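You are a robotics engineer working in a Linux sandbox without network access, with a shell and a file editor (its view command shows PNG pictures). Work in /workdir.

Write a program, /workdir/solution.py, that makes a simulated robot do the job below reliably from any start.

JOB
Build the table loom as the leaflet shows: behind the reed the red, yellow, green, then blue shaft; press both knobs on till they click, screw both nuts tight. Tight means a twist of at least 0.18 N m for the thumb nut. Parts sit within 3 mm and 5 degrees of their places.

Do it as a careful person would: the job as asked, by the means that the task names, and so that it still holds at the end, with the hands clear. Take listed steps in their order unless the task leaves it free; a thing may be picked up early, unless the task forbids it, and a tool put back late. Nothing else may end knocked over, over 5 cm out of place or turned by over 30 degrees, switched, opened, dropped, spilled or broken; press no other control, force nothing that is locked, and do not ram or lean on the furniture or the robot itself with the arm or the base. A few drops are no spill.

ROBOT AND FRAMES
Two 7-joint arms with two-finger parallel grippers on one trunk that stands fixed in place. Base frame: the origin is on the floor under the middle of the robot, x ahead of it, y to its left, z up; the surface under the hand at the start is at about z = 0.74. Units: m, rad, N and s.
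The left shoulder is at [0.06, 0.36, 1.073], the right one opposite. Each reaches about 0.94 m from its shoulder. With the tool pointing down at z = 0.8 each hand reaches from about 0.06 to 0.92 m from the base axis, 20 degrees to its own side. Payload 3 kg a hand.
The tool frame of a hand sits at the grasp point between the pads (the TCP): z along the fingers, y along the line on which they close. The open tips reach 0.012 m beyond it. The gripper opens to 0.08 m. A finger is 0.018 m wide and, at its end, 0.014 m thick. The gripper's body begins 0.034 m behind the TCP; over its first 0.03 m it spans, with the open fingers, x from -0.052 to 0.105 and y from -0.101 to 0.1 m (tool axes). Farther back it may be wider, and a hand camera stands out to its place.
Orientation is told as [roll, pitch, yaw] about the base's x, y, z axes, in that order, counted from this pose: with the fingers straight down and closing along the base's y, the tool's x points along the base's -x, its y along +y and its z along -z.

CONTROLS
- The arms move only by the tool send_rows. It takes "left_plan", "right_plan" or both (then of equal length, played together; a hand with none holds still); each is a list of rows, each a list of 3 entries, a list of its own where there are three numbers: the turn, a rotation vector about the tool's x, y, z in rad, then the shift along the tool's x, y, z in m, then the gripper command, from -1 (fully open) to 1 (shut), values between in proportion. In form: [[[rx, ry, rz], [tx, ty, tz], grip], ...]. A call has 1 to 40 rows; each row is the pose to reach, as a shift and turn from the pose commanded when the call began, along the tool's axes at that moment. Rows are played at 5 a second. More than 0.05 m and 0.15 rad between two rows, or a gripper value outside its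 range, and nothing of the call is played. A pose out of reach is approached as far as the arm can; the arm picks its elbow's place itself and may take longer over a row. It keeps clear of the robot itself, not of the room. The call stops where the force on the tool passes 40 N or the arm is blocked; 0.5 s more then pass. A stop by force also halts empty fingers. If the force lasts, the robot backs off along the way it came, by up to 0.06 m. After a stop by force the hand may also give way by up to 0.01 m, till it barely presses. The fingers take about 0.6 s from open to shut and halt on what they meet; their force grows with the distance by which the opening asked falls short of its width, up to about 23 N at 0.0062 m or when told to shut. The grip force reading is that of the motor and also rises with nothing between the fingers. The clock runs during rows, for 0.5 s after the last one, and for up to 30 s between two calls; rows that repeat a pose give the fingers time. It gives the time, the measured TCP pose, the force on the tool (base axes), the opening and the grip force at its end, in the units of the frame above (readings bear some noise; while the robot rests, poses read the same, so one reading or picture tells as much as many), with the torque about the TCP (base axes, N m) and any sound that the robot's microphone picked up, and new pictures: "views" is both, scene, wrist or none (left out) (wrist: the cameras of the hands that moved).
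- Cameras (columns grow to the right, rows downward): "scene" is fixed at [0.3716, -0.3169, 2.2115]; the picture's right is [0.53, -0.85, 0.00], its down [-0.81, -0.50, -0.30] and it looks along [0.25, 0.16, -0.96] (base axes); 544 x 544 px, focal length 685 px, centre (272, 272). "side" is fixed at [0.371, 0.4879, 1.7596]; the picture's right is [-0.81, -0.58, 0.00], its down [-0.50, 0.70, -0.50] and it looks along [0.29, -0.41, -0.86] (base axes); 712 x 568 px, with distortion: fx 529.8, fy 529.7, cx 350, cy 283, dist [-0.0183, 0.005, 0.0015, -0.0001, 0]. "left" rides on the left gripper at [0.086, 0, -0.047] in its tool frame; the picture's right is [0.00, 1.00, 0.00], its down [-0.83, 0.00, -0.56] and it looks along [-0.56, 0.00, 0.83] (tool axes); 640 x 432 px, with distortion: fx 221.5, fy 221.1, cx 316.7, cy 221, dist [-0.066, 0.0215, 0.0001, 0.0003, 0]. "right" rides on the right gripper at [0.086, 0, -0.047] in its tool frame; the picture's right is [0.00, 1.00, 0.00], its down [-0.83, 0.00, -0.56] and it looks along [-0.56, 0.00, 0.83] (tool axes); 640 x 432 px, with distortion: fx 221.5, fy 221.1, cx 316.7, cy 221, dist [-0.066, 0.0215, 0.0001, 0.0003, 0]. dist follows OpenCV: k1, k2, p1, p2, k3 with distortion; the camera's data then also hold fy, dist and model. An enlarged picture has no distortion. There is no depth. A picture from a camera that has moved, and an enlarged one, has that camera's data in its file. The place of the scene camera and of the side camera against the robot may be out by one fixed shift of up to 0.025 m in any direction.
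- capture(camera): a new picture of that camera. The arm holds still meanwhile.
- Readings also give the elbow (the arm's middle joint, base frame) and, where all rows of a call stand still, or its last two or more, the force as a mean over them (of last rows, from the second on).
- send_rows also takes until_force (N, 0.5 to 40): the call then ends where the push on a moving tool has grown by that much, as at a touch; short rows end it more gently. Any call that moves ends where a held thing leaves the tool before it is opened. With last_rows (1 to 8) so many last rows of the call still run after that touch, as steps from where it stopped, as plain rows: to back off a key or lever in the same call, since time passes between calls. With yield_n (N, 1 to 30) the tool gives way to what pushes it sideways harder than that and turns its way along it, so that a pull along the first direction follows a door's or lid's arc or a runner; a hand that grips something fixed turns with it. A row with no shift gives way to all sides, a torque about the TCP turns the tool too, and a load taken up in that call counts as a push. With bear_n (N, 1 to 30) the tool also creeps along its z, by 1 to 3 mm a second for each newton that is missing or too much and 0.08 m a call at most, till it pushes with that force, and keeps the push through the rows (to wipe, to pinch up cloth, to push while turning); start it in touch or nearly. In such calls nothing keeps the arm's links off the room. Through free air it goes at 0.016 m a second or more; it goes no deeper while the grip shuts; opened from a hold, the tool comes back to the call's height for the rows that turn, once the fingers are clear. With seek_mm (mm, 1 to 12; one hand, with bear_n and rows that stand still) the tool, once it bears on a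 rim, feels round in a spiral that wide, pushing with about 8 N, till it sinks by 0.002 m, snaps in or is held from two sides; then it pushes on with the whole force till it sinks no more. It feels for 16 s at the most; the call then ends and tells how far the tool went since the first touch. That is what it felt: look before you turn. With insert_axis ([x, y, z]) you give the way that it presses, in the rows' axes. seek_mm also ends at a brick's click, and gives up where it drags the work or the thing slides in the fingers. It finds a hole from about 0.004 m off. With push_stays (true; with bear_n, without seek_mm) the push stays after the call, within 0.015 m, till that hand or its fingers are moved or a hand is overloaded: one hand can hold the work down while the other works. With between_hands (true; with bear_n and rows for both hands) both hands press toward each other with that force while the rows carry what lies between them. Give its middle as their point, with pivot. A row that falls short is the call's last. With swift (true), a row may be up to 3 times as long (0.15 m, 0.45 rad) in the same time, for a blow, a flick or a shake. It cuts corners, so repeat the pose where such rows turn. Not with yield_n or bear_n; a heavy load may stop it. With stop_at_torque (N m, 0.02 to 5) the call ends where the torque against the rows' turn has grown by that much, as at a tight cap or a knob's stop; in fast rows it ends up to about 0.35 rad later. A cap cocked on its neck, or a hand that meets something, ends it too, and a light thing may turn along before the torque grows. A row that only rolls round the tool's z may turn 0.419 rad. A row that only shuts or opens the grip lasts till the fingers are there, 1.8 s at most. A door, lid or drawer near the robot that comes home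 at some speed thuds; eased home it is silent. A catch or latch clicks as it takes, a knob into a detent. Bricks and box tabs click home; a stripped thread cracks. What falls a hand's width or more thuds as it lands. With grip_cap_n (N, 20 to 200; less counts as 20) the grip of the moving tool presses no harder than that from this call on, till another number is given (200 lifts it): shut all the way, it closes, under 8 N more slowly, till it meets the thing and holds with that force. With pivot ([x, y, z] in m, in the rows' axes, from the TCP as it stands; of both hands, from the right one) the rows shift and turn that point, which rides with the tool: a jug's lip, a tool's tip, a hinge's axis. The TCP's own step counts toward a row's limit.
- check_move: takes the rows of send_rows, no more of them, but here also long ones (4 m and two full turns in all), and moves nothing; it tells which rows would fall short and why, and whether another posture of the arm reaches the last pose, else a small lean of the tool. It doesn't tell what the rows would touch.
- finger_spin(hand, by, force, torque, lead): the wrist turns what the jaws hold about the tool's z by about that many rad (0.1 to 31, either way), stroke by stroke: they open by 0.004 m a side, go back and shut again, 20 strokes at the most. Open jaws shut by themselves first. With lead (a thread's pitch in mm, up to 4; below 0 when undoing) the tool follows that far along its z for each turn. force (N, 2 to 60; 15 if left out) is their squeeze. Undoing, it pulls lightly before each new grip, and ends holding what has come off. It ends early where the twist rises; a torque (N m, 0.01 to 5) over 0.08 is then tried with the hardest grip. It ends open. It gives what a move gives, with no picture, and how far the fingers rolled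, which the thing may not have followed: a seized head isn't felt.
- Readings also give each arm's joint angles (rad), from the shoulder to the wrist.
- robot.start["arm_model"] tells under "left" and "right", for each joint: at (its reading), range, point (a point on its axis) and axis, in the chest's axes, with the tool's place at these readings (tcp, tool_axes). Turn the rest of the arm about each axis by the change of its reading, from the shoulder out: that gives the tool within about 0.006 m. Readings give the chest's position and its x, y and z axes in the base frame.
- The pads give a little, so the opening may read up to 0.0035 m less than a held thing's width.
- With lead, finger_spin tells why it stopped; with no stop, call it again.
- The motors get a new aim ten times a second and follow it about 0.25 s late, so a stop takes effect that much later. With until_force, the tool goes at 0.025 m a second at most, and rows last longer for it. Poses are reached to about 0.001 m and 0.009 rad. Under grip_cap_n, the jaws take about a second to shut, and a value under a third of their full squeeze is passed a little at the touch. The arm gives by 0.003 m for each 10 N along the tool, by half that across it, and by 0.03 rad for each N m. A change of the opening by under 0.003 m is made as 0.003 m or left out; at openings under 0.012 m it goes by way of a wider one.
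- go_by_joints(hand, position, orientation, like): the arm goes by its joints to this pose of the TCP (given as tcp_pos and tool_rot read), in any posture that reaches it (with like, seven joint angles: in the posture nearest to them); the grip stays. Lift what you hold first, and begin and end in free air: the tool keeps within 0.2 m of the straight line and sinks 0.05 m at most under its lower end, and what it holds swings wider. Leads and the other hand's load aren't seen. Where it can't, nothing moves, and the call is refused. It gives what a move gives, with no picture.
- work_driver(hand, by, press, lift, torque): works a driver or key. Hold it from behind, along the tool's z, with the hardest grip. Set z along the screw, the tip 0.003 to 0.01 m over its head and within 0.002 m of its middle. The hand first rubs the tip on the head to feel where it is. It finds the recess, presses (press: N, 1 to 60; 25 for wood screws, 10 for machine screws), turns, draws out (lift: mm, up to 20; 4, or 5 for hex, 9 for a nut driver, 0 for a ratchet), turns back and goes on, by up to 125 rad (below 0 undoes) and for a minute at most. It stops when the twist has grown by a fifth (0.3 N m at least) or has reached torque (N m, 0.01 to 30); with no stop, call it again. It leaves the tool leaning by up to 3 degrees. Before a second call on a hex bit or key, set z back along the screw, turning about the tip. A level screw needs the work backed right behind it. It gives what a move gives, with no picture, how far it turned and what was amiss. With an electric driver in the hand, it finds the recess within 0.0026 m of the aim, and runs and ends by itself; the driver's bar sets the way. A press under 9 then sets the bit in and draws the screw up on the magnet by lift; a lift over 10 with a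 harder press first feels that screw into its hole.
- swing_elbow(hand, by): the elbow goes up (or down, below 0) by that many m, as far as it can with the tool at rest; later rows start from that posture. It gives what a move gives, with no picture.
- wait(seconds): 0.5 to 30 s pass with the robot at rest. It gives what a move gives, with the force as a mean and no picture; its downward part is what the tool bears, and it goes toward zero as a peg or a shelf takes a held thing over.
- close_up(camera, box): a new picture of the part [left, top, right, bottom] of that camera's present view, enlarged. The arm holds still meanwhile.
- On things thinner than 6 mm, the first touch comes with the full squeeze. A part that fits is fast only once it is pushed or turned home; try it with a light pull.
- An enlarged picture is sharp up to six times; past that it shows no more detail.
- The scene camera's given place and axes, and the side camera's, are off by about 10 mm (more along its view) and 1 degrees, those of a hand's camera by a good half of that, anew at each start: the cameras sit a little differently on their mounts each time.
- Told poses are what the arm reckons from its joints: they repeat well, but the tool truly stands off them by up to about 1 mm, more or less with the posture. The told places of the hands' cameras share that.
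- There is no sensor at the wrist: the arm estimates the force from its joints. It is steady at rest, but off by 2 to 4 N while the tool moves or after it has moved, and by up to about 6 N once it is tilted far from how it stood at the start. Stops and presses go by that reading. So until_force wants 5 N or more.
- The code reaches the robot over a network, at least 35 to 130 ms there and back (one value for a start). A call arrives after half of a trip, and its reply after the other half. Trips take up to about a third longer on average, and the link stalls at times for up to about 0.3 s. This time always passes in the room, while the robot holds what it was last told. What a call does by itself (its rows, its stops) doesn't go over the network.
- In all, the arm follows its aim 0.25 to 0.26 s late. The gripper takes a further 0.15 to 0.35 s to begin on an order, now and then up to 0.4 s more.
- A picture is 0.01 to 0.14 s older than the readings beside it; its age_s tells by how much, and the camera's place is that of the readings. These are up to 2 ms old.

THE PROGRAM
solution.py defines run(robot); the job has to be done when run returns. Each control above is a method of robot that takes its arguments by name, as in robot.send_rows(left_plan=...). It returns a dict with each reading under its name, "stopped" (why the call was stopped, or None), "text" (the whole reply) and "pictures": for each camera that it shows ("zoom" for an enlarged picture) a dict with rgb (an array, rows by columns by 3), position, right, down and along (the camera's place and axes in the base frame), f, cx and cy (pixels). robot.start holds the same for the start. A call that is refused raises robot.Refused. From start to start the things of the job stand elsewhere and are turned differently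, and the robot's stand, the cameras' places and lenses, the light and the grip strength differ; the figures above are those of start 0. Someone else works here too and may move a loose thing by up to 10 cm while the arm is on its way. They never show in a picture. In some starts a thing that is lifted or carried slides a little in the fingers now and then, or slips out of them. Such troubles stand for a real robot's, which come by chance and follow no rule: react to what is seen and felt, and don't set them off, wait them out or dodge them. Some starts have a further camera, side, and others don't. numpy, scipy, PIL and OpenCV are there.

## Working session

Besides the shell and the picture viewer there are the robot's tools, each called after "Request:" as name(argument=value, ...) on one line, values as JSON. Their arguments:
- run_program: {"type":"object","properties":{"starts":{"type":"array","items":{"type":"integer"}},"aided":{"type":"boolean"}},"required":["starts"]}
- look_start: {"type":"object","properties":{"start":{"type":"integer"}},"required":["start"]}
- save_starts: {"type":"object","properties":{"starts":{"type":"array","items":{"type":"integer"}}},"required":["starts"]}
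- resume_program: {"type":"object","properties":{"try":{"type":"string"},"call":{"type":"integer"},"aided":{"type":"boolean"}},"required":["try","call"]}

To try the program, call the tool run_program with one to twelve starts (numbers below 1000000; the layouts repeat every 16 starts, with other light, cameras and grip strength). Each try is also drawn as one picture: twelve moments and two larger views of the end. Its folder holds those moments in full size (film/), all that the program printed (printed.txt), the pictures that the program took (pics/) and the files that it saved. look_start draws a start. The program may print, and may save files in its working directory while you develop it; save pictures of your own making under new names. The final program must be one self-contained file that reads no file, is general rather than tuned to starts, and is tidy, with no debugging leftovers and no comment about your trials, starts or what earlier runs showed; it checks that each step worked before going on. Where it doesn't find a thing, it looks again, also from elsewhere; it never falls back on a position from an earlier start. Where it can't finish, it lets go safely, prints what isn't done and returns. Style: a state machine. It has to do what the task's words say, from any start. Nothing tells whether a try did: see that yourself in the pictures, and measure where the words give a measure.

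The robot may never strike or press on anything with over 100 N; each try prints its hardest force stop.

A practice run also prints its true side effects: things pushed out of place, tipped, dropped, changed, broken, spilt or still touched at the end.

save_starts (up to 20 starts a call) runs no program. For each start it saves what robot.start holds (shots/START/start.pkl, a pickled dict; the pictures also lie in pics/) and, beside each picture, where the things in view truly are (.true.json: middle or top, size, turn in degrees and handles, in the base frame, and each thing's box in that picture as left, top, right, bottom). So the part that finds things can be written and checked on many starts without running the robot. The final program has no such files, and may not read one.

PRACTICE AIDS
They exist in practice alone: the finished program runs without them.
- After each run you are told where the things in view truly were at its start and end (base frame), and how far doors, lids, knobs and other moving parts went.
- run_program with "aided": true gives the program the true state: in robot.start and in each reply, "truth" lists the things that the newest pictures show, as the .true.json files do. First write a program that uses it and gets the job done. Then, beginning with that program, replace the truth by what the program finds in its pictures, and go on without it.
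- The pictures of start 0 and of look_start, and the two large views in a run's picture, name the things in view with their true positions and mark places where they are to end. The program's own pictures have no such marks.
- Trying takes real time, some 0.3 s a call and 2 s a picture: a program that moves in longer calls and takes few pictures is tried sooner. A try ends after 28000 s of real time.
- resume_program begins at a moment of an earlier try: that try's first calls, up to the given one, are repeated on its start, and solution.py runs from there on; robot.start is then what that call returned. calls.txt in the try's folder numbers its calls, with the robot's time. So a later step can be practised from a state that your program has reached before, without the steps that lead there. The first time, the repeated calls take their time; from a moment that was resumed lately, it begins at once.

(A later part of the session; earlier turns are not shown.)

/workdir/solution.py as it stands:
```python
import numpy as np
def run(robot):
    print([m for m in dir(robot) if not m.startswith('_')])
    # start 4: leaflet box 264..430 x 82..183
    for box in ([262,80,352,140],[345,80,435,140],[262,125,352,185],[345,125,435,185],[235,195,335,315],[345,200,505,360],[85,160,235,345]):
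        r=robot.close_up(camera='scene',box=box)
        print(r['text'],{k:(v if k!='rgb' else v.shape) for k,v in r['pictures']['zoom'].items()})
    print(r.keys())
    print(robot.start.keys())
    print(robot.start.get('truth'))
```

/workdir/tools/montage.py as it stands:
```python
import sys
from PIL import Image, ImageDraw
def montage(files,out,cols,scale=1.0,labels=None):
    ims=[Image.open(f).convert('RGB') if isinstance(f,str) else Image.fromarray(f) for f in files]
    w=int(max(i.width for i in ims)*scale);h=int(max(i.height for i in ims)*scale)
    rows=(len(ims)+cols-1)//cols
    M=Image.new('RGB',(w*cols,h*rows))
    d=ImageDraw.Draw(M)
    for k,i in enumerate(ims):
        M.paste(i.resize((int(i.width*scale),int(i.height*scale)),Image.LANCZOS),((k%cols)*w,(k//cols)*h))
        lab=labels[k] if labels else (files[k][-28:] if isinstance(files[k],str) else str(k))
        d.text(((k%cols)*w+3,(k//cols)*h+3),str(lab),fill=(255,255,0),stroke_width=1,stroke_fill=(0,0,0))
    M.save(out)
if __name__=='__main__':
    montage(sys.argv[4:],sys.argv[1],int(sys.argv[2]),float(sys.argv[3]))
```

View /workdir/tmp/m1.png

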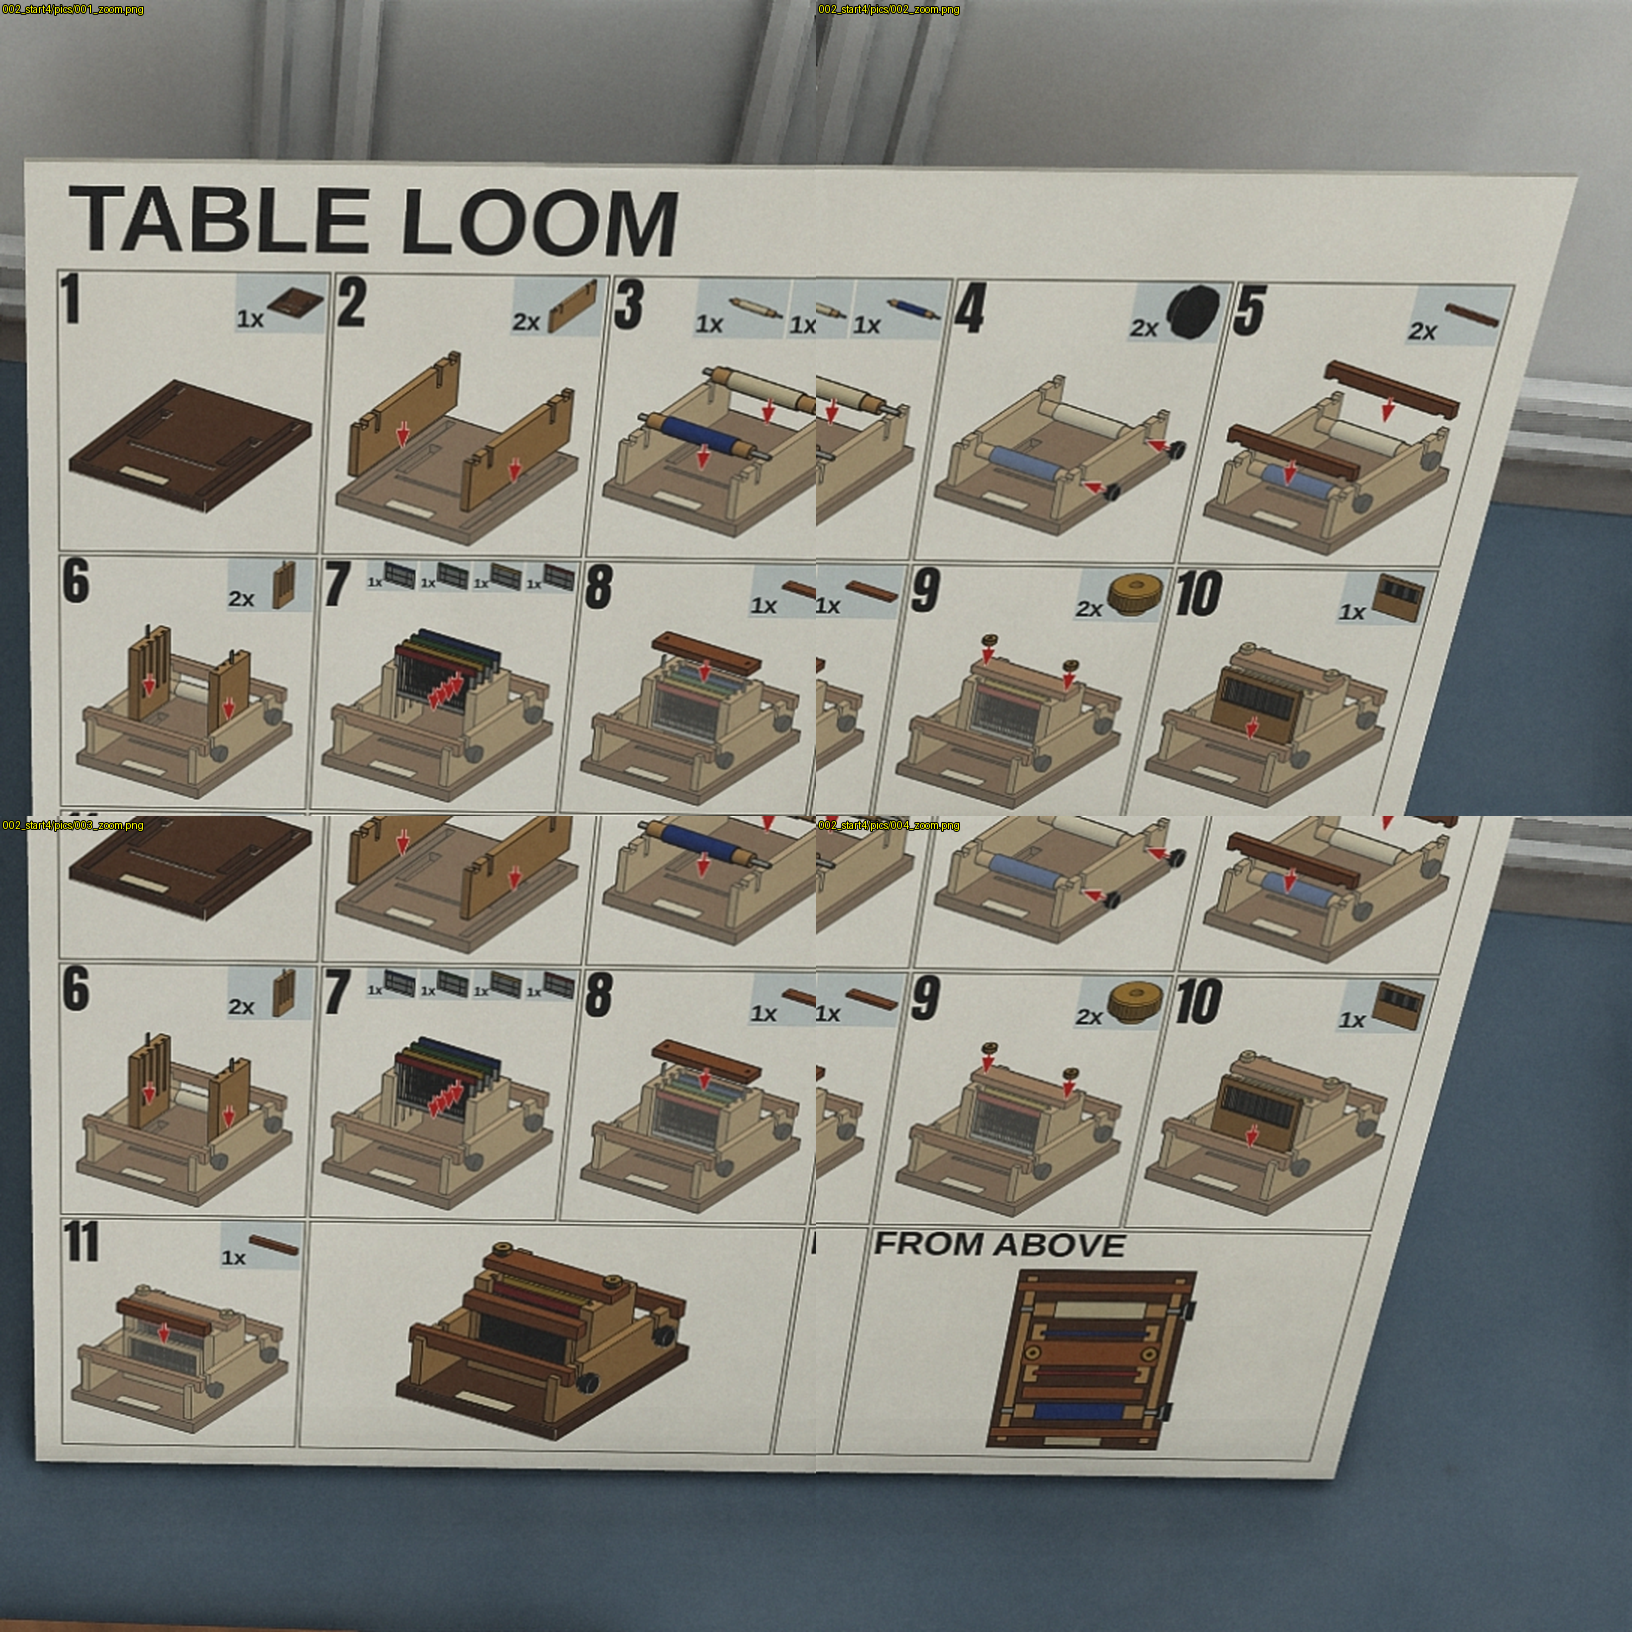

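View /workdir/tmp/m2.png

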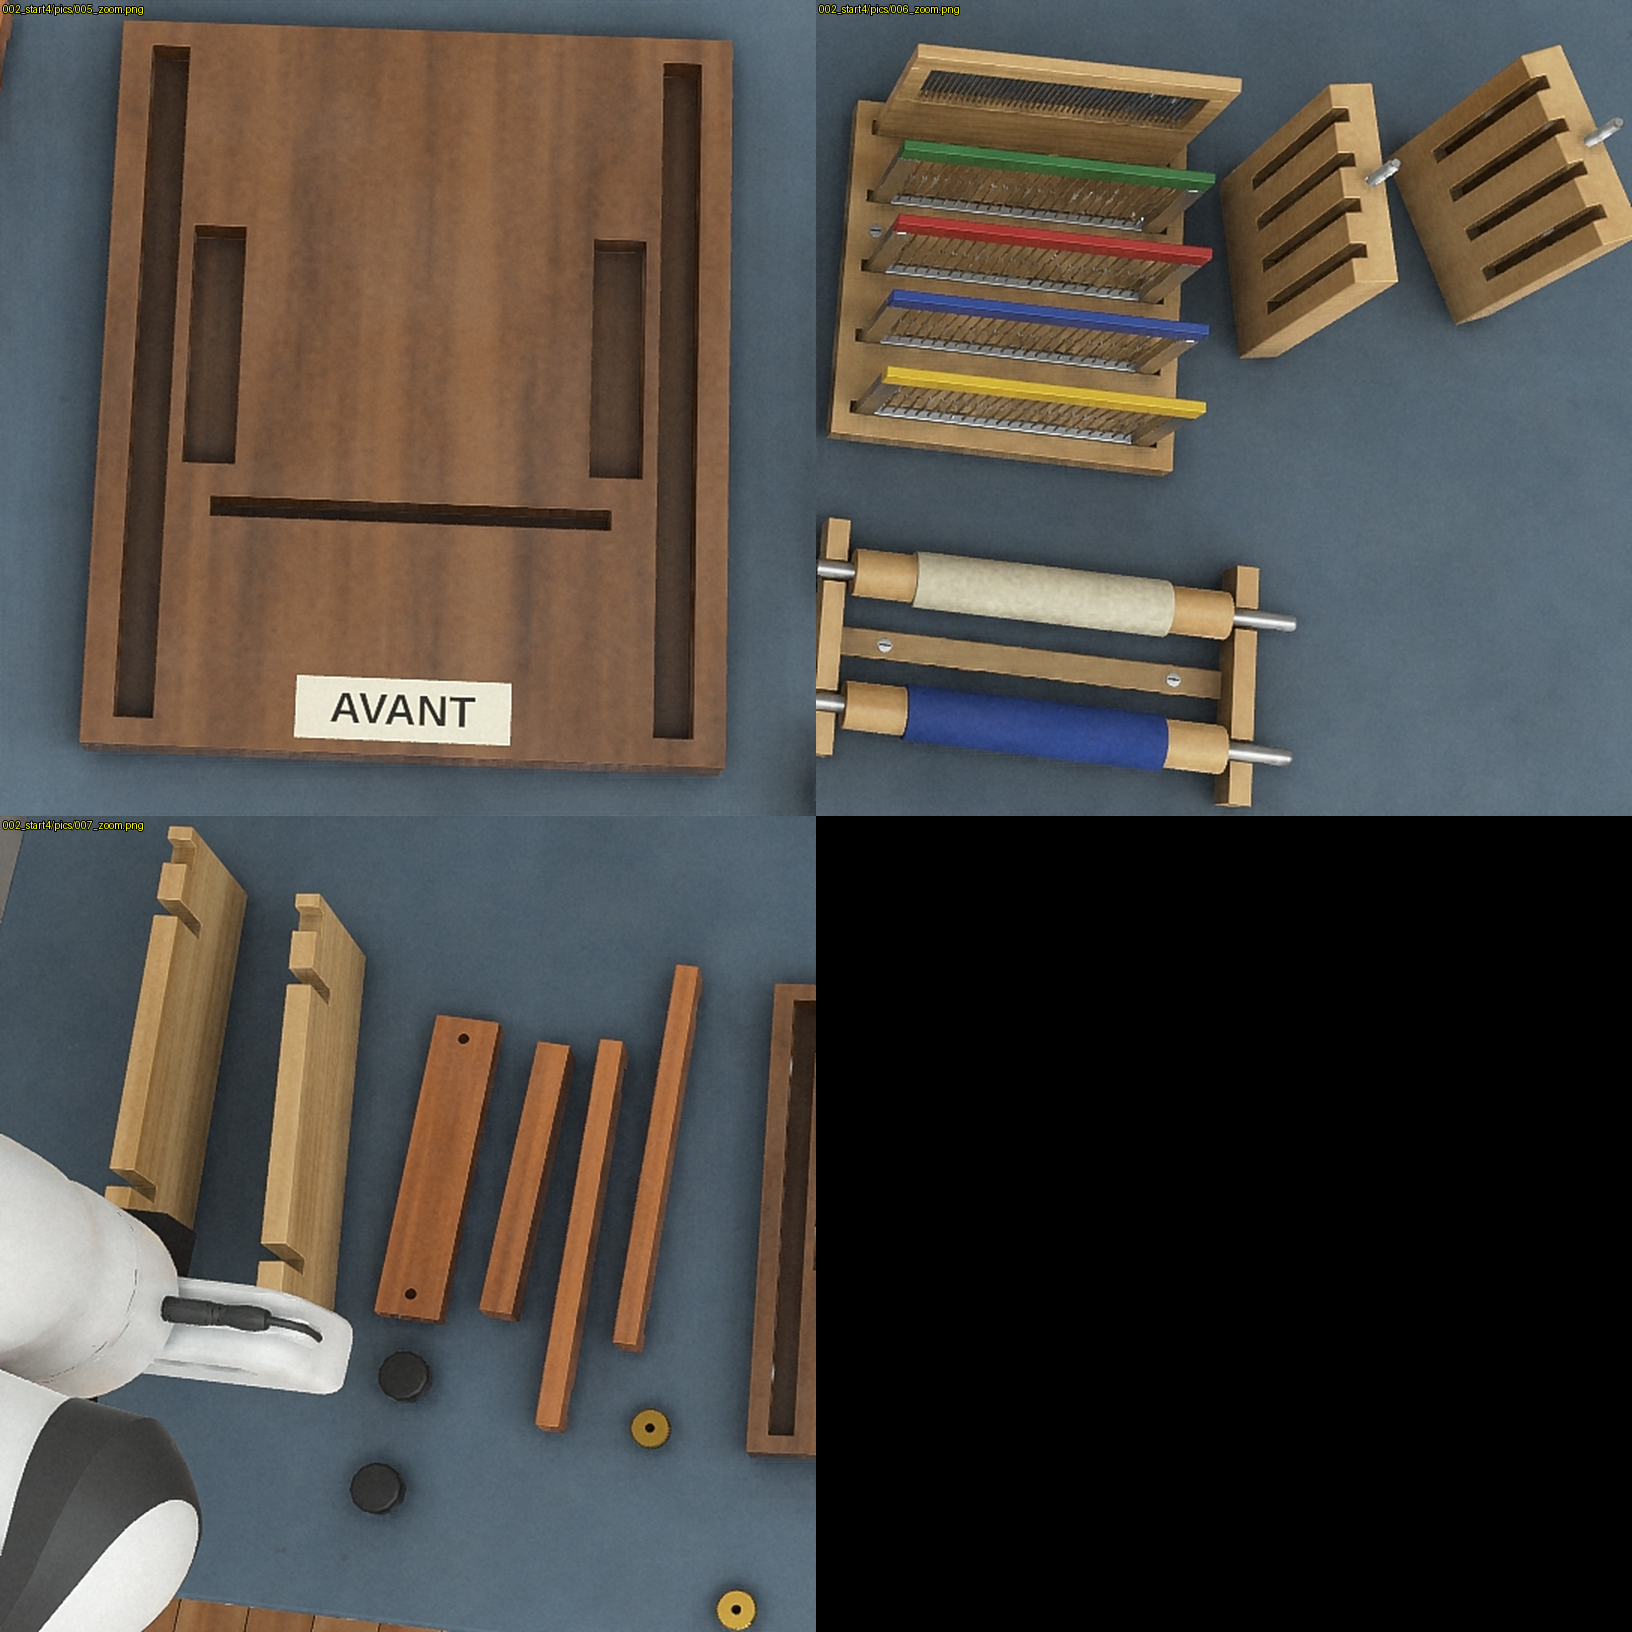

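```bash
cd /workdir; python3 - <<'E'
import json,glob,pickle
for s in range(16):
    d=json.load(open(f'shots/{s}/pics/000_scene.true.json'))
    st=pickle.load(open(f'shots/{s}/start.pkl','rb'))
    o=[]
    for t in d['things']:
        n=t['name']
        if 'shaft' in n and 'red' not in n: continue
        if 'warp' in n or n=='loom reed': continue
        o.append('%s %.3f,%.3f,%d'%(n.split()[-1][:4],t['centre'][0],t['centre'][1],t['yaw']))
    print(s,' | '.join(o))
    print('    L',st['left_tcp_pos'],st['left_tool_rot'],'R',st['right_tcp_pos'],st['right_tool_rot'],'chest',st['chest position'],{c:(p['rgb'].shape[:2],p['f']) for c,p in st['pictures'].items()}, st['pictures']['scene']['position'], d['things'][0]['foot_top_z'])
E
```

```text
0 base 0.759,-0.050,84 | side 0.719,0.418,-86 | beam 0.791,0.142,-4 | post 0.912,-0.471,-110 | side 0.891,0.359,-92 | beam 0.789,0.204,-2 | post 0.696,-0.546,-75 | roll 0.588,-0.373,0 | shaf 0.840,-0.340,-90 | cap 0.830,0.264,-8 | top 0.723,0.532,-155
    L [0.6444, 0.2494, 0.9893] [0.0, 0.0, 0.0] R [0.5834, -0.2516, 1.0156] [0.0, 0.0, 0.0] chest [0.0001, 0.0001, 1.0732] {'scene': ((544, 544), 684.6), 'right': ((432, 640), 221.5), 'left': ((432, 640), 221.5), 'side': ((568, 712), 529.8)} [ 0.3716 -0.3169  2.2115] [0.74, 0.766]
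1 base 0.784,-0.063,-92 | side 0.788,0.372,-92 | beam 0.839,0.122,-175 | post 0.906,-0.457,-95 | side 0.737,0.483,-85 | beam 0.759,0.174,4 | post 0.867,-0.557,-68 | roll 0.588,-0.373,0 | shaf 0.840,-0.340,-90 | cap 0.813,0.244,-2 | top 0.830,0.307,-4
    L [0.5522, 0.1825, 1.0306] [0.0, 0.0, 0.0] R [0.5774, -0.3393, 1.0292] [0.0, 0.0, 0.0] chest [-0.0, 0.0001, 1.0732] {'scene': ((544, 544), 390.1), 'right': ((432, 640), 221.5), 'left': ((432, 640), 221.5), 'side': ((568, 712), 517.5)} [0.3441 0.0611 1.875 ] [0.74, 0.766]
2 base 0.785,-0.146,-89 | side 0.895,0.306,-90 | beam 0.796,0.034,6 | post 0.869,-0.566,-78 | side 0.836,0.362,-94 | beam 0.778,0.105,1 | post 0.726,-0.643,-80 | roll 0.588,-0.473,0 | shaf 0.840,-0.440,-90 | cap 0.800,0.150,1 | top 0.796,0.207,3
    L [0.6551, 0.1565, 1.0511] [0.0, 0.0, 0.0] R [0.3237, -0.6863, 1.0106] [0.0, 0.0, -0.002] chest [-0.0, 0.0001, 1.073] {'scene': ((544, 544), 537.8), 'right': ((432, 640), 221.5), 'left': ((432, 640), 221.5), 'side': ((568, 712), 756.3)} [ 0.4021 -0.3716  1.9351] [0.74, 0.766]
3 base 0.824,-0.114,-82 | side 0.727,0.331,-94 | beam 0.753,0.081,-3 | post 0.776,-0.531,-60 | side 0.784,0.452,-107 | beam 0.777,0.139,-1 | post 0.934,-0.543,-116 | roll 0.588,-0.423,0 | shaf 0.840,-0.390,-90 | cap 0.801,0.185,3 | top 0.801,0.255,-3
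    L [0.532, 0.1849, 1.055] [0.0, -0.002, -0.002] R [0.6075, -0.2652, 0.9856] [0.0, 0.0, 0.0] chest [-0.0, -0.0, 1.0731] {'scene': ((544, 544), 397.3), 'right': ((432, 640), 221.5), 'left': ((432, 640), 221.5), 'side': ((568, 712), 687.5)} [ 0.5961 -0.1131  1.8967] [0.74, 0.766]
4 base 0.817,-0.155,-85 | side 0.815,0.277,-84 | beam 0.840,0.055,0 | post 0.869,-0.579,-81 | side 0.852,0.378,-87 | beam 0.780,0.097,0 | post 0.902,-0.688,-67 | roll 0.588,-0.473,0 | shaf 0.840,-0.440,-90 | cap 0.812,0.140,-2 | top 0.816,0.202,-1
    L [0.6238, 0.2267, 1.0366] [0.0, 0.0, 0.002] R [0.3248, -0.6858, 1.027] [0.0, 0.0, 0.0] chest [-0.0, 0.0001, 1.073] {'scene': ((544, 544), 414.1), 'right': ((432, 640), 221.5), 'left': ((432, 640), 221.5), 'side': ((568, 712), 530.7)} [ 0.4763 -0.1762  1.9622] [0.74, 0.766]
5 base 0.731,-0.093,-92 | side 0.804,0.346,-84 | beam 0.762,0.090,2 | post 0.916,-0.551,-70 | side 0.767,0.404,-93 | beam 0.744,0.141,3 | post 0.753,-0.608,-93 | roll 0.588,-0.423,0 | shaf 0.840,-0.390,-90 | cap 0.854,0.192,-179 | top 0.850,0.266,-171
    L [0.5776, 0.2165, 1.0515] [0.002, 0.0, 0.0] R [0.6165, -0.2792, 1.0491] [0.0, 0.0, 0.0] chest [0.0001, 0.0001, 1.0728] {'scene': ((544, 544), 452.2), 'right': ((432, 640), 221.5), 'left': ((432, 640), 221.5), 'side': ((568, 712), 756.3)} [0.5441 0.0901 1.8803] [0.74, 0.766]
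6 base 0.794,-0.118,-97 | side 0.850,0.336,-94 | beam 0.848,0.071,4 | post 0.912,-0.563,-92 | side 0.726,0.427,-73 | beam 0.839,0.153,5 | post 0.684,-0.653,-68 | roll 0.588,-0.423,0 | shaf 0.840,-0.390,-90 | cap 0.835,0.211,0 | top 0.803,0.264,0
    L [0.5447, 0.1153, 1.0302] [0.0, 0.0, 0.0] R [0.3158, -0.6928, 0.9886] [0.0, 0.0, 0.0] chest [-0.0001, -0.0001, 1.073] {'scene': ((544, 544), 427.9), 'right': ((432, 640), 221.5), 'left': ((432, 640), 221.5), 'side': ((568, 712), 629.9)} [ 0.4491 -0.1688  2.0072] [0.74, 0.766]
7 base 0.738,0.031,-89 | side 0.803,0.489,-95 | beam 0.808,0.232,-9 | post 0.860,-0.380,-103 | side 0.870,0.585,-103 | beam 0.753,0.299,-1 | post 0.818,-0.508,-63 | roll 0.588,-0.273,0 | shaf 0.840,-0.240,-90 | cap 0.800,0.350,1 | top 0.704,0.408,-4
    L [0.5698, 0.327, 0.9833] [0.0, 0.0, 0.0] R [0.6662, -0.1583, 1.0253] [0.0, 0.0, 0.0] chest [0.0001, 0.0001, 1.0729] {'scene': ((544, 544), 450.1), 'right': ((432, 640), 221.5), 'left': ((432, 640), 221.5), 'side': ((568, 712), 550.4)} [0.492  0.2844 1.9475] [0.74, 0.766]
8 base 0.741,0.023,-89 | side 0.803,0.503,-83 | beam 0.838,0.227,-179 | post 0.933,-0.371,-88 | side 0.824,0.576,-86 | beam 0.870,0.271,2 | post 0.841,-0.480,-99 | roll 0.588,-0.273,0 | shaf 0.840,-0.240,-90 | cap 0.873,0.349,-24 | top 0.731,0.438,1
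    L [0.4943, 0.3146, 1.0281] [0.0, 0.0, 0.0] R [0.3886, -0.6206, 1.0256] [0.002, 0.002, 0.0] chest [0.0001, 0.0001, 1.0732] {'scene': ((544, 544), 443.2), 'right': ((432, 640), 221.5), 'left': ((432, 640), 221.5), 'side': ((568, 712), 541.9)} [0.5254 0.1739 2.0136] [0.74, 0.766]
9 base 0.780,-0.100,-90 | side 0.851,0.338,-90 | beam 0.683,0.097,-1 | post 0.785,-0.529,-109 | side 0.824,0.430,-74 | beam 0.776,0.145,0 | post 0.903,-0.601,-103 | roll 0.588,-0.423,0 | shaf 0.840,-0.390,-90 | cap 0.740,0.190,177 | top 0.845,0.255,-6
    L [0.6314, 0.1442, 1.0479] [0.0, 0.0, 0.0] R [0.5559, -0.3423, 1.0827] [0.0, 0.0, 0.0] chest [-0.0, -0.0001, 1.073] {'scene': ((544, 544), 396.5), 'right': ((432, 640), 221.5), 'left': ((432, 640), 221.5), 'side': ((568, 712), 482.8)} [ 0.5381 -0.0405  1.9214] [0.74, 0.766]
10 base 0.774,-0.046,83 | side 0.753,0.404,-95 | beam 0.818,0.148,-1 | post 0.844,-0.466,-96 | side 0.735,0.491,-100 | beam 0.818,0.196,1 | post 0.791,-0.600,-96 | roll 0.588,-0.373,0 | shaf 0.840,-0.340,-90 | cap 0.829,0.256,4 | top 0.792,0.327,1
    L [0.5601, 0.1826, 1.0723] [0.0, 0.0, 0.0] R [0.5779, -0.3252, 1.0159] [0.0, 0.0, 0.0] chest [-0.0001, 0.0, 1.073] {'scene': ((544, 544), 503.7), 'right': ((432, 640), 221.5), 'left': ((432, 640), 221.5), 'side': ((568, 712), 511.8)} [ 0.4925 -0.3477  1.8733] [0.74, 0.766]
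11 base 0.799,-0.065,-97 | side 0.805,0.394,-81 | beam 0.720,0.131,174 | post 0.871,-0.505,-77 | side 0.848,0.480,-92 | beam 0.841,0.187,-4 | post 0.691,-0.555,-109 | roll 0.588,-0.373,0 | shaf 0.840,-0.340,-90 | cap 0.773,0.250,2 | top 0.826,0.312,-5
    L [0.599, 0.1979, 1.037] [0.0, -0.002, 0.0] R [0.5042, -0.2711, 1.0659] [0.0, 0.0, 0.0] chest [-0.0002, -0.0002, 1.0731] {'scene': ((544, 544), 606.2), 'right': ((432, 640), 221.5), 'left': ((432, 640), 221.5), 'side': ((568, 712), 508.7)} [ 0.4345 -0.1958  2.2381] [0.74, 0.766]
12 base 0.750,0.010,-94 | side 0.820,0.453,-94 | beam 0.775,0.192,-4 | post 0.862,-0.420,-111 | side 0.843,0.532,-86 | beam 0.824,0.243,-1 | post 0.718,-0.512,-117 | roll 0.588,-0.323,0 | shaf 0.840,-0.290,-90 | cap 0.843,0.308,1 | top 0.848,0.366,178
    L [0.5798, 0.3289, 0.9905] [0.0, -0.002, -0.002] R [0.4897, -0.1948, 1.0861] [0.0, 0.0, 0.002] chest [0.0, -0.0, 1.0729] {'scene': ((544, 544), 527.4), 'right': ((432, 640), 221.5), 'left': ((432, 640), 221.5), 'side': ((568, 712), 511.4)} [ 0.5564 -0.1409  1.9168] [0.74, 0.766]
13 base 0.811,-0.046,-95 | side 0.788,0.407,-98 | beam 0.825,0.148,1 | post 0.810,-0.484,-125 | side 0.826,0.502,-79 | beam 0.787,0.194,-4 | post 0.803,-0.573,-67 | roll 0.588,-0.373,0 | shaf 0.840,-0.340,-90 | cap 0.824,0.255,3 | top 0.780,0.319,-6
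    L [0.5312, 0.1208, 1.0786] [0.0, 0.0, 0.0] R [0.3413, -0.6719, 1.0485] [0.0, 0.0, 0.0] chest [0.0001, 0.0002, 1.073] {'scene': ((544, 544), 507.3), 'right': ((432, 640), 221.5), 'left': ((432, 640), 221.5), 'side': ((568, 712), 756.3)} [ 0.4815 -0.446   1.9563] [0.74, 0.766]
14 base 0.805,-0.059,-99 | side 0.694,0.405,-82 | beam 0.763,0.132,2 | post 0.839,-0.493,-89 | side 0.788,0.465,-92 | beam 0.818,0.196,-4 | post 0.693,-0.592,-101 | roll 0.588,-0.373,0 | shaf 0.840,-0.340,-90 | cap 0.800,0.250,1 | top 0.788,0.305,-3
    L [0.5661, 0.1445, 1.0901] [0.0, -0.002, 0.0] R [0.545, -0.3494, 1.0722] [0.0, -0.002, 0.002] chest [-0.0002, 0.0001, 1.0729] {'scene': ((544, 544), 403.4), 'right': ((432, 640), 221.5), 'left': ((432, 640), 221.5), 'side': ((568, 712), 613.7)} [0.8284 0.0072 1.9434] [0.74, 0.766]
15 base 0.754,-0.080,-92 | side 0.849,0.399,-88 | beam 0.759,0.114,5 | post 0.865,-0.476,-66 | side 0.813,0.447,-87 | beam 0.836,0.198,5 | post 0.919,-0.562,-56 | roll 0.588,-0.373,0 | shaf 0.840,-0.340,-90 | cap 0.810,0.253,-4 | top 0.900,0.315,-1
    L [0.6162, 0.3036, 1.0572] [0.0, 0.0, 0.0] R [0.6058, -0.3196, 1.0237] [0.0, 0.0, 0.0] chest [-0.0001, -0.0001, 1.0731] {'scene': ((544, 544), 424.8), 'right': ((432, 640), 221.5), 'left': ((432, 640), 221.5), 'side': ((568, 712), 638.1)} [0.5396 0.069  1.9238] [0.74, 0.766]
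```

Request:
save_starts(starts=[16,33,50,67,84,101,118,135,152,169,186,203,220,237,254,271])

```text
shots/16: start.pkl, pics/000_scene.true.json, pics/000_right.true.json, pics/000_left.true.json, pics/000_side.true.json
shots/33: start.pkl, pics/000_scene.true.json, pics/000_right.true.json, pics/000_left.true.json, pics/000_side.true.json
shots/50: start.pkl, pics/000_scene.true.json, pics/000_right.true.json, pics/000_left.true.json, pics/000_side.true.json
shots/67: start.pkl, pics/000_scene.true.json, pics/000_right.true.json, pics/000_left.true.json, pics/000_side.true.json
shots/84: start.pkl, pics/000_scene.true.json, pics/000_right.true.json, pics/000_left.true.json, pics/000_side.true.json
shots/101: start.pkl, pics/000_scene.true.json, pics/000_right.true.json, pics/000_left.true.json, pics/000_side.true.json
shots/118: start.pkl, pics/000_scene.true.json, pics/000_right.true.json, pics/000_left.true.json, pics/000_side.true.json
shots/135: start.pkl, pics/000_scene.true.json, pics/000_right.true.json, pics/000_left.true.json, pics/000_side.true.json
shots/152: start.pkl, pics/000_scene.true.json, pics/000_right.true.json, pics/000_left.true.json, pics/000_side.true.json
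shots/169: start.pkl, pics/000_scene.true.json, pics/000_right.true.json, pics/000_left.true.json, pics/000_side.true.json
shots/186: start.pkl, pics/000_scene.true.json, pics/000_right.true.json, pics/000_left.true.json, pics/000_side.true.json
shots/203: start.pkl, pics/000_scene.true.json, pics/000_right.true.json, pics/000_left.true.json, pics/000_side.true.json
shots/220: start.pkl, pics/000_scene.true.json, pics/000_right.true.json, pics/000_left.true.json, pics/000_side.true.json
shots/237: start.pkl, pics/000_scene.true.json, pics/000_right.true.json, pics/000_left.true.json, pics/000_side.true.json
shots/254: start.pkl, pics/000_scene.true.json, pics/000_right.true.json, pics/000_left.true.json, pics/000_side.true.json
shots/271: start.pkl, pics/000_scene.true.json, pics/000_right.true.json, pics/000_left.true.json, pics/000_side.true.json
```

```bash
cd /workdir; mkdir -p dev; cat > dev/lib0.py <<'E'
import numpy as np, cv2, time, pickle
from scipy.spatial.transform import Rotation as Rot
np.set_printoptions(precision=4,suppress=True,linewidth=160)
DOWN=np.diag([-1.,1,-1])
def rv(v): return Rot.from_rotvec(v).as_matrix()
def Rz(a): return rv([0,0,a])
def Ry(a): return rv([0,a,0])
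def Rx(a): return rv([a,0,0])
def T(p=(0,0,0),R=np.eye(3)):
    M=np.eye(4);M[:3,:3]=R;M[:3,3]=p;return M
inv=np.linalg.inv
rad=np.radians
def tool(p,yaw=0,tilt=0):
    """yaw deg; tilt deg about tool y: + means fingers lean toward the camera side"""
    return T(p,Rz(rad(yaw))@DOWN@Ry(rad(tilt)))
CAM=T([0.086,0,-0.047],np.array([[0,1,0],[-0.8272,0,-0.5619],[-0.5619,0,0.8272]]).T)
def lookat(target,dist,yaw,elev):
    """camera looks at target from dist; elev deg = 90 straight down; yaw = heading of view"""
    e=rad(elev);al=np.array([np.cos(e)*np.cos(rad(yaw)),np.cos(e)*np.sin(rad(yaw)),-np.sin(e)])
    out=[]
    for s in (1,-1):
        r=s*np.array([-np.sin(rad(yaw)),np.cos(rad(yaw)),0]);d=np.cross(al,r)
        out.append(T(np.array(target)-dist*al,np.array([r,d,al]).T)@inv(CAM))
    return out  # [0]: camera on the low side, [1]: camera on top
class Bot:
    def __init__(s,robot):
        s.r=robot;s.last=dict(robot.start);s.grip={'left':-1,'right':-1}
        for h in s.grip:
            if s.last.get(h+'_finger_force',0)>5: s.grip[h]=1
            else: s.grip[h]=1-2*min(s.last[h+'_gripper_width'],0.08)/0.08
    def upd(s,r):
        for k,v in r.items():
            if k!='pictures': s.last[k]=v
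        return r
    def pose(s,h):
        return T(s.last[h+'_tcp_pos'],Rot.from_euler('xyz',s.last[h+'_tool_rot']).as_matrix()@DOWN)
    def rows(s,h,goals,step=0.04,ang=0.14,grip=None):
        P0=s.pose(h);A=P0;rows=[]
        g=s.grip[h] if grip is None else grip
        for B in goals:
            w=Rot.from_matrix(A[:3,:3].T@B[:3,:3]).as_rotvec();d=B[:3,3]-A[:3,3]
            n=max(1,int(np.ceil(max(np.linalg.norm(d)/step,np.linalg.norm(w)/ang))))
            for k in range(1,n+1):
                rows.append(T(A[:3,3]+d*k/n,A[:3,:3]@rv(w*k/n)))
            A=B
        return rows,g
    def move(s,h,*goals,step=0.04,ang=0.14,grip=None,hold=1,**kw):
        poses,g=s.rows(h,goals,step,ang,grip);poses+=[poses[-1]]*hold;s.grip[h]=g
        while poses:
            P0=s.pose(h);n=20 if len(poses)>40 or np.linalg.norm(Rot.from_matrix(P0[:3,:3].T@poses[-1][:3,:3]).as_rotvec())>2.8 else 40
            ch,poses=poses[:n],poses[n:]
            pl=[]
            for B in ch:
                D=inv(P0)@B;pl.append([Rot.from_matrix(D[:3,:3]).as_rotvec().tolist(),D[:3,3].tolist(),g])
            t0=time.time()
            r=s.upd(s.r.send_rows(**{h+'_plan':pl},**kw))
            if r['stopped']: print('STOP',r['stopped']);break
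        E=inv(goals[-1])@s.pose(h)
        print(h,'t',r['t'],'real %.1f'%(time.time()-t0),'at',s.pose(h)[:3,3],'err mm',E[:3,3]*1e3,'deg',np.degrees(Rot.from_matrix(E[:3,:3]).as_rotvec()),'F',r[h+'_ft_force'],'w',r[h+'_gripper_width'],r[h+'_finger_force'])
        return r
    def jump(s,h,G,like=None):
        o=Rot.from_matrix(G[:3,:3]@DOWN).as_euler('xyz')
        kw={} if like is None else {'like':list(like)}
        try: r=s.upd(s.r.go_by_joints(hand=h,position=G[:3,3].tolist(),orientation=o.tolist(),**kw))
        except s.r.Refused as e: print('REFUSED',e);return None
        print(h,'jump t',r['t'],s.pose(h)[:3,3],r[h+'_joint angles'],r['stopped']);return r
    def jaws(s,h,w,**kw):
        g=1-2*w/0.08;s.grip[h]=g
        r=s.upd(s.r.send_rows(**{h+'_plan':[[[0,0,0],[0,0,0],g]]*3},**kw))
        print(h,'jaws',r[h+'_gripper_width'],r[h+'_finger_force'],'F',r[h+'_ft_force'],r['stopped']);return r
    def cap(s,c):
        t0=time.time();r=s.r.capture(camera=c);print('cap',c,'%.1f'%(time.time()-t0));return r['pictures'][c]
    def zoom(s,c,box):
        t0=time.time();r=s.r.close_up(camera=c,box=[float(b) for b in box]);p=r['pictures']['zoom'];print('zoom',c,'%.1f'%(time.time()-t0),p['rgb'].shape,p['f'],p['cx'],p['cy']);return p
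    def zoomat(s,h,pt,k):
        C=s.pose(h)@CAM;q=inv(C)@np.r_[pt,1];x=q[:2]/q[2];r2=x@x;x=x*(1-0.066*r2+0.0215*r2*r2)
        u,v=x*221.3+[316.7,221]
        u=np.clip(u,320/k,640-320/k);v=np.clip(v,216/k,432-216/k)
        return s.zoom(h,[u-320/k,v-216/k,u+320/k,v+216/k])
E
cat > dev/e1.py <<'E'
def run(robot):
    b=Bot(robot)
    # the grippers seen by one another
    r=b.move('left',tool([0.5,0.2,1.15],0,0))
    print(r['text'])
    b.move('right',tool([0.45,-0.3,1.1],0,0))
    G=lookat([0.5,0.2,1.2],0.42,90,0)[1]
    b.jump('right',G)
    b.cap('right');b.zoomat('right',[0.48,0.2,1.2],4);b.zoomat('right',[0.48,0.2,1.25],2)
    b.move('left',tool([0.5,0.2,1.15],90,0))
    b.zoomat('right',[0.5,0.2,1.2],4);b.zoomat('right',[0.5,0.2,1.25],2)
    b.jaws('left',0.0)
    b.zoomat('right',[0.5,0.2,1.17],6)
    b.cap('left')
    b.move('left',tool([0.5,0.2,1.15],0,0))
    b.move('left',tool([0.5,0.2,1.2],0,0)@T([0,0,0],Rx(rad(-80))))
    b.zoomat('right',[0.5,0.2,1.2],4)
    b.cap('scene')
E
cat dev/lib0.py dev/e1.py > solution.py
python3 tools/montage.py tmp/m1.png 4 0.7 shots/{16,33,50,67,84,101,118,135,152,169,186,203,220,237,254,271}/pics/000_scene.png
```

```text
(no output)
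```

Request:
run_program(starts=[4])

```text
start 4: the program ran to its end; ended at 16 s after 16 calls; force stops 0; side effects: none; picture: runs/004_start4/film.png
truly, at the start (base frame, m): loom base middle [0.817, -0.155, 0.753], turned -85.0 degrees; loom side middle [0.815, 0.277, 0.79], turned -84.0 degrees; breast beam middle [0.84, 0.055, 0.753], turned 0.0 degrees; castle post middle [0.869, -0.579, 0.837], turned -81.0 degrees; loom side middle [0.852, 0.378, 0.79], turned -87.0 degrees; breast beam middle [0.78, 0.097, 0.753], turned 0.0 degrees; castle post middle [0.902, -0.688, 0.837], turned -67.0 degrees; cloth roller middle [0.588, -0.473, 0.761], turned 0.0 degrees; warp roller middle [0.662, -0.473, 0.761], turned 180.0 degrees; red heddle shaft middle [0.84, -0.44, 0.797], turned -90.0 degrees; yellow heddle shaft middle [0.756, -0.44, 0.797], turned -90.0 degrees; green heddle shaft middle [0.882, -0.44, 0.797], turned -90.0 degrees; blue heddle shaft middle [0.798, -0.44, 0.797], turned -90.0 degrees; loom reed middle [0.924, -0.44, 0.812], turned -90.0 degrees; reed cap middle [0.812, 0.14, 0.752], turned -2.0 degrees; castle top middle [0.816, 0.202, 0.748], turned -1.0 degrees
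truly, at the end (base frame, m): loom base middle [0.817, -0.155, 0.753], turned -85.0 degrees; loom side middle [0.815, 0.277, 0.79], turned -84.0 degrees; breast beam middle [0.84, 0.055, 0.753], turned 0.0 degrees; castle post middle [0.869, -0.579, 0.837], turned -81.0 degrees; loom side middle [0.852, 0.378, 0.79], turned -87.0 degrees; breast beam middle [0.78, 0.097, 0.753], turned 0.0 degrees; castle post middle [0.902, -0.688, 0.837], turned -67.0 degrees; cloth roller middle [0.588, -0.473, 0.761], turned 0.0 degrees; warp roller middle [0.662, -0.473, 0.761], turned 180.0 degrees; red heddle shaft middle [0.84, -0.44, 0.797], turned -90.0 degrees; yellow heddle shaft middle [0.756, -0.44, 0.797], turned -90.0 degrees; green heddle shaft middle [0.882, -0.44, 0.797], turned -90.0 degrees; blue heddle shaft middle [0.798, -0.44, 0.797], turned -90.0 degrees; loom reed middle [0.924, -0.44, 0.812], turned -90.0 degrees; reed cap middle [0.812, 0.14, 0.752], turned -2.0 degrees; castle top middle [0.816, 0.202, 0.748], turned -1.0 degrees
left t 1.8 real 1.0 at [0.4997 0.2003 1.1503] err mm [ 0.3  0.3 -0.3] deg [-0.0002 -0.2292 -0.1146] F [0.6, -0.4, -0.2] w 0.0799 0.1
t: 1.8
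left_tcp_pos: [0.4997, 0.2003, 1.1503]
left_tool_rot: [0.0, -0.004, 0.002]
left_ft_force: [0.6, -0.4, -0.2]
left_wrist_torque: [0.05, 0.04, 0.01]
left_gripper_width: 0.0799
left_finger_force: 0.1
left_joint angles: [0.185, -0.291, 0.147, 2.178, 0.044, 1.25, 0.314]
left_elbow: [0.0449, 0.3499, 1.3991]
right_tcp_pos: [0.3247, -0.6857, 1.027]
right_tool_rot: [0.0, 0.0, 0.0]
right_ft_force: [0.8, 0.0, 0.1]
right_wrist_torque: [0.4, 0.2, 0.09]
right_gripper_width: 0.0799
right_finger_force: 0.1
right_joint angles: [-0.895, -0.33, 0.007, 2.546, 0.003, 0.927, -0.892]
right_elbow: [0.0451, -0.3399, 1.399]
left joints allow a turn about the tool's z of: [4.014, -1.745]
chest position: [-0.0002, 0.0001, 1.073]
chest axes: [[1.0, 0.0001, 0.0001], [-0.0001, 1.0, 0.0], [-0.0001, 0.0, 1.0]]
right t 4.7 real 1.5 at [ 0.45   -0.3     1.0998] err mm [0.  0.  0.2] deg [0.     0.1146 0.    ] F [-0.4, -1.5, 0.6] w 0.0799 0.0
REFUSED it found no way there; nothing moved
cap right 0.6
zoom right 0.4 (435, 640, 3) 829.9 -622.4 -398.3
zoom right 0.4 (435, 640, 3) 422.2 631.6 444.6
left t 8.1 real 1.8 at [0.5004 0.1995 1.15  ] err mm [ 0.5 -0.4  0. ] deg [ 0.0003 -0.1719  0.2175] F [1.6, -0.2, 0.0] w 0.0799 0.1
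zoom right 0.5 (435, 640, 3) 829.9 -622.4 -398.3
zoom right 0.4 (435, 640, 3) 422.2 631.6 444.6
left jaws 0.0 35.2 F [1.6, -0.2, -0.1] None
zoom right 0.5 (435, 640, 3) 1225.0 -1220.9 -787.9
cap left 0.5
left t 13.4 real 1.5 at [0.5002 0.1998 1.1504] err mm [-0.2 -0.2 -0.4] deg [ 0.1144 -0.1148 -0.1718] F [2.2, -1.3, 0.2] w 0.0 34.2
left t 16.1 real 1.4 at [0.5001 0.2007 1.1995] err mm [-0.1    -0.3709  0.7762] deg [-0.2141  0.0197  0.1129] F [1.2, 0.1, -1.4] w 0.0 35.1
zoom right 0.4 (435, 640, 3) 829.9 -622.4 -398.3
cap scene 0.5
```

View /workdir/tmp/m1.png

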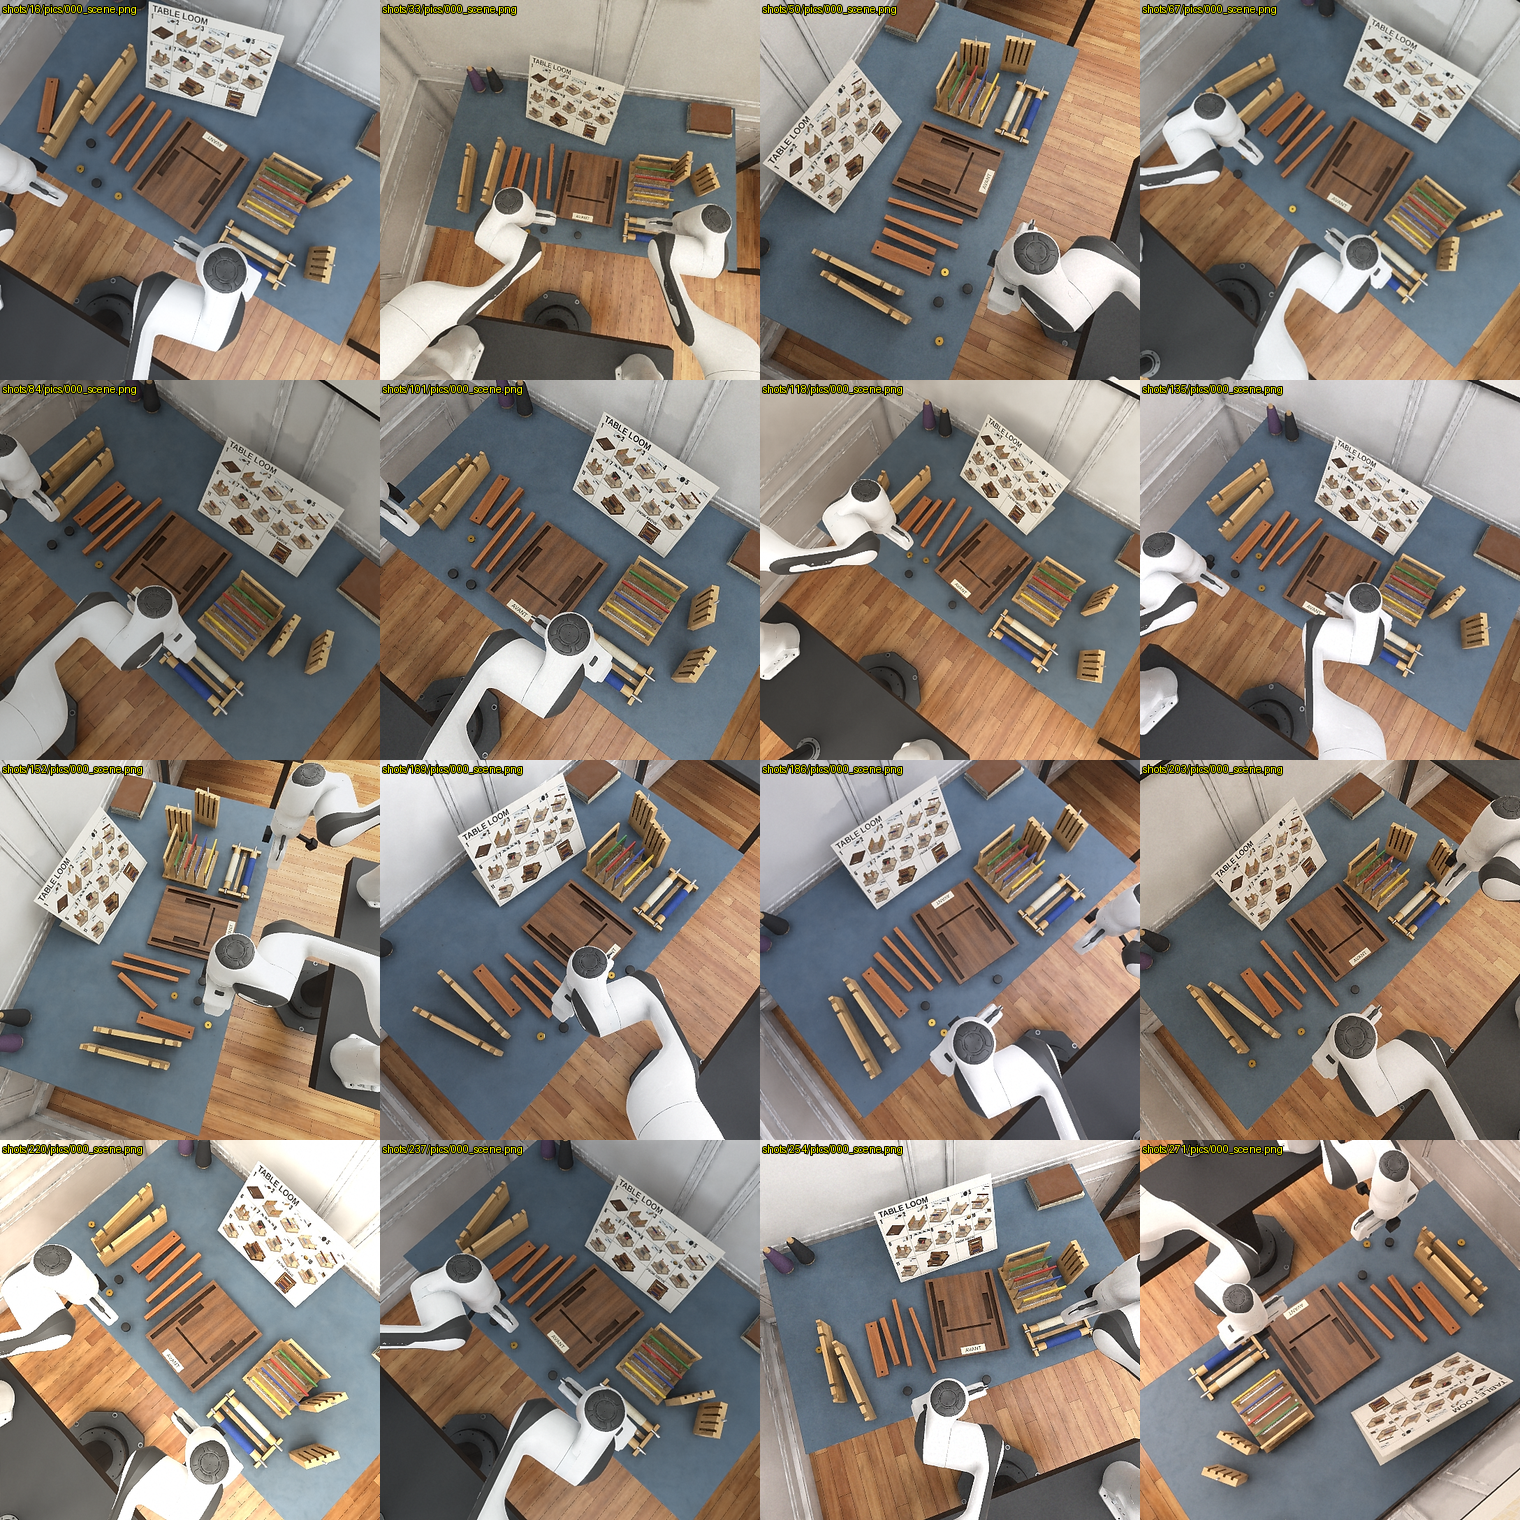

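```bash
cd /workdir; cat > dev/e1.py <<'E'
def run(robot):
    b=Bot(robot)
    r=b.move('left',tool([0.55,0.2,1.15],0,0))
    b.move('right',tool([0.45,-0.3,1.1],0,0))
    G=lookat([0.55,0.2,1.19],0.4,90,0)[0]
    b.move('right',G)
    b.cap('right');b.zoomat('right',[0.53,0.2,1.2],4);b.zoomat('right',[0.53,0.2,1.28],1.8)
    b.move('left',tool([0.55,0.2,1.15],-90,0))
    b.zoomat('right',[0.55,0.2,1.2],3);b.zoomat('right',[0.55,0.2,1.25],1.8)
    b.jaws('left',0.0)
    b.zoomat('right',[0.55,0.2,1.17],6)
    b.cap('left')
    b.jaws('left',0.03)
    b.cap('left')
    b.move('left',tool([0.55,0.2,1.15],0,0))
    b.move('left',tool([0.55,0.2,1.2],0,0)@T([0,0,0],Rx(rad(80))))
    b.zoomat('right',[0.55,0.2,1.2],3)
    b.cap('scene')
E
cat dev/lib0.py dev/e1.py > solution.py
```

```text
(no output)
```

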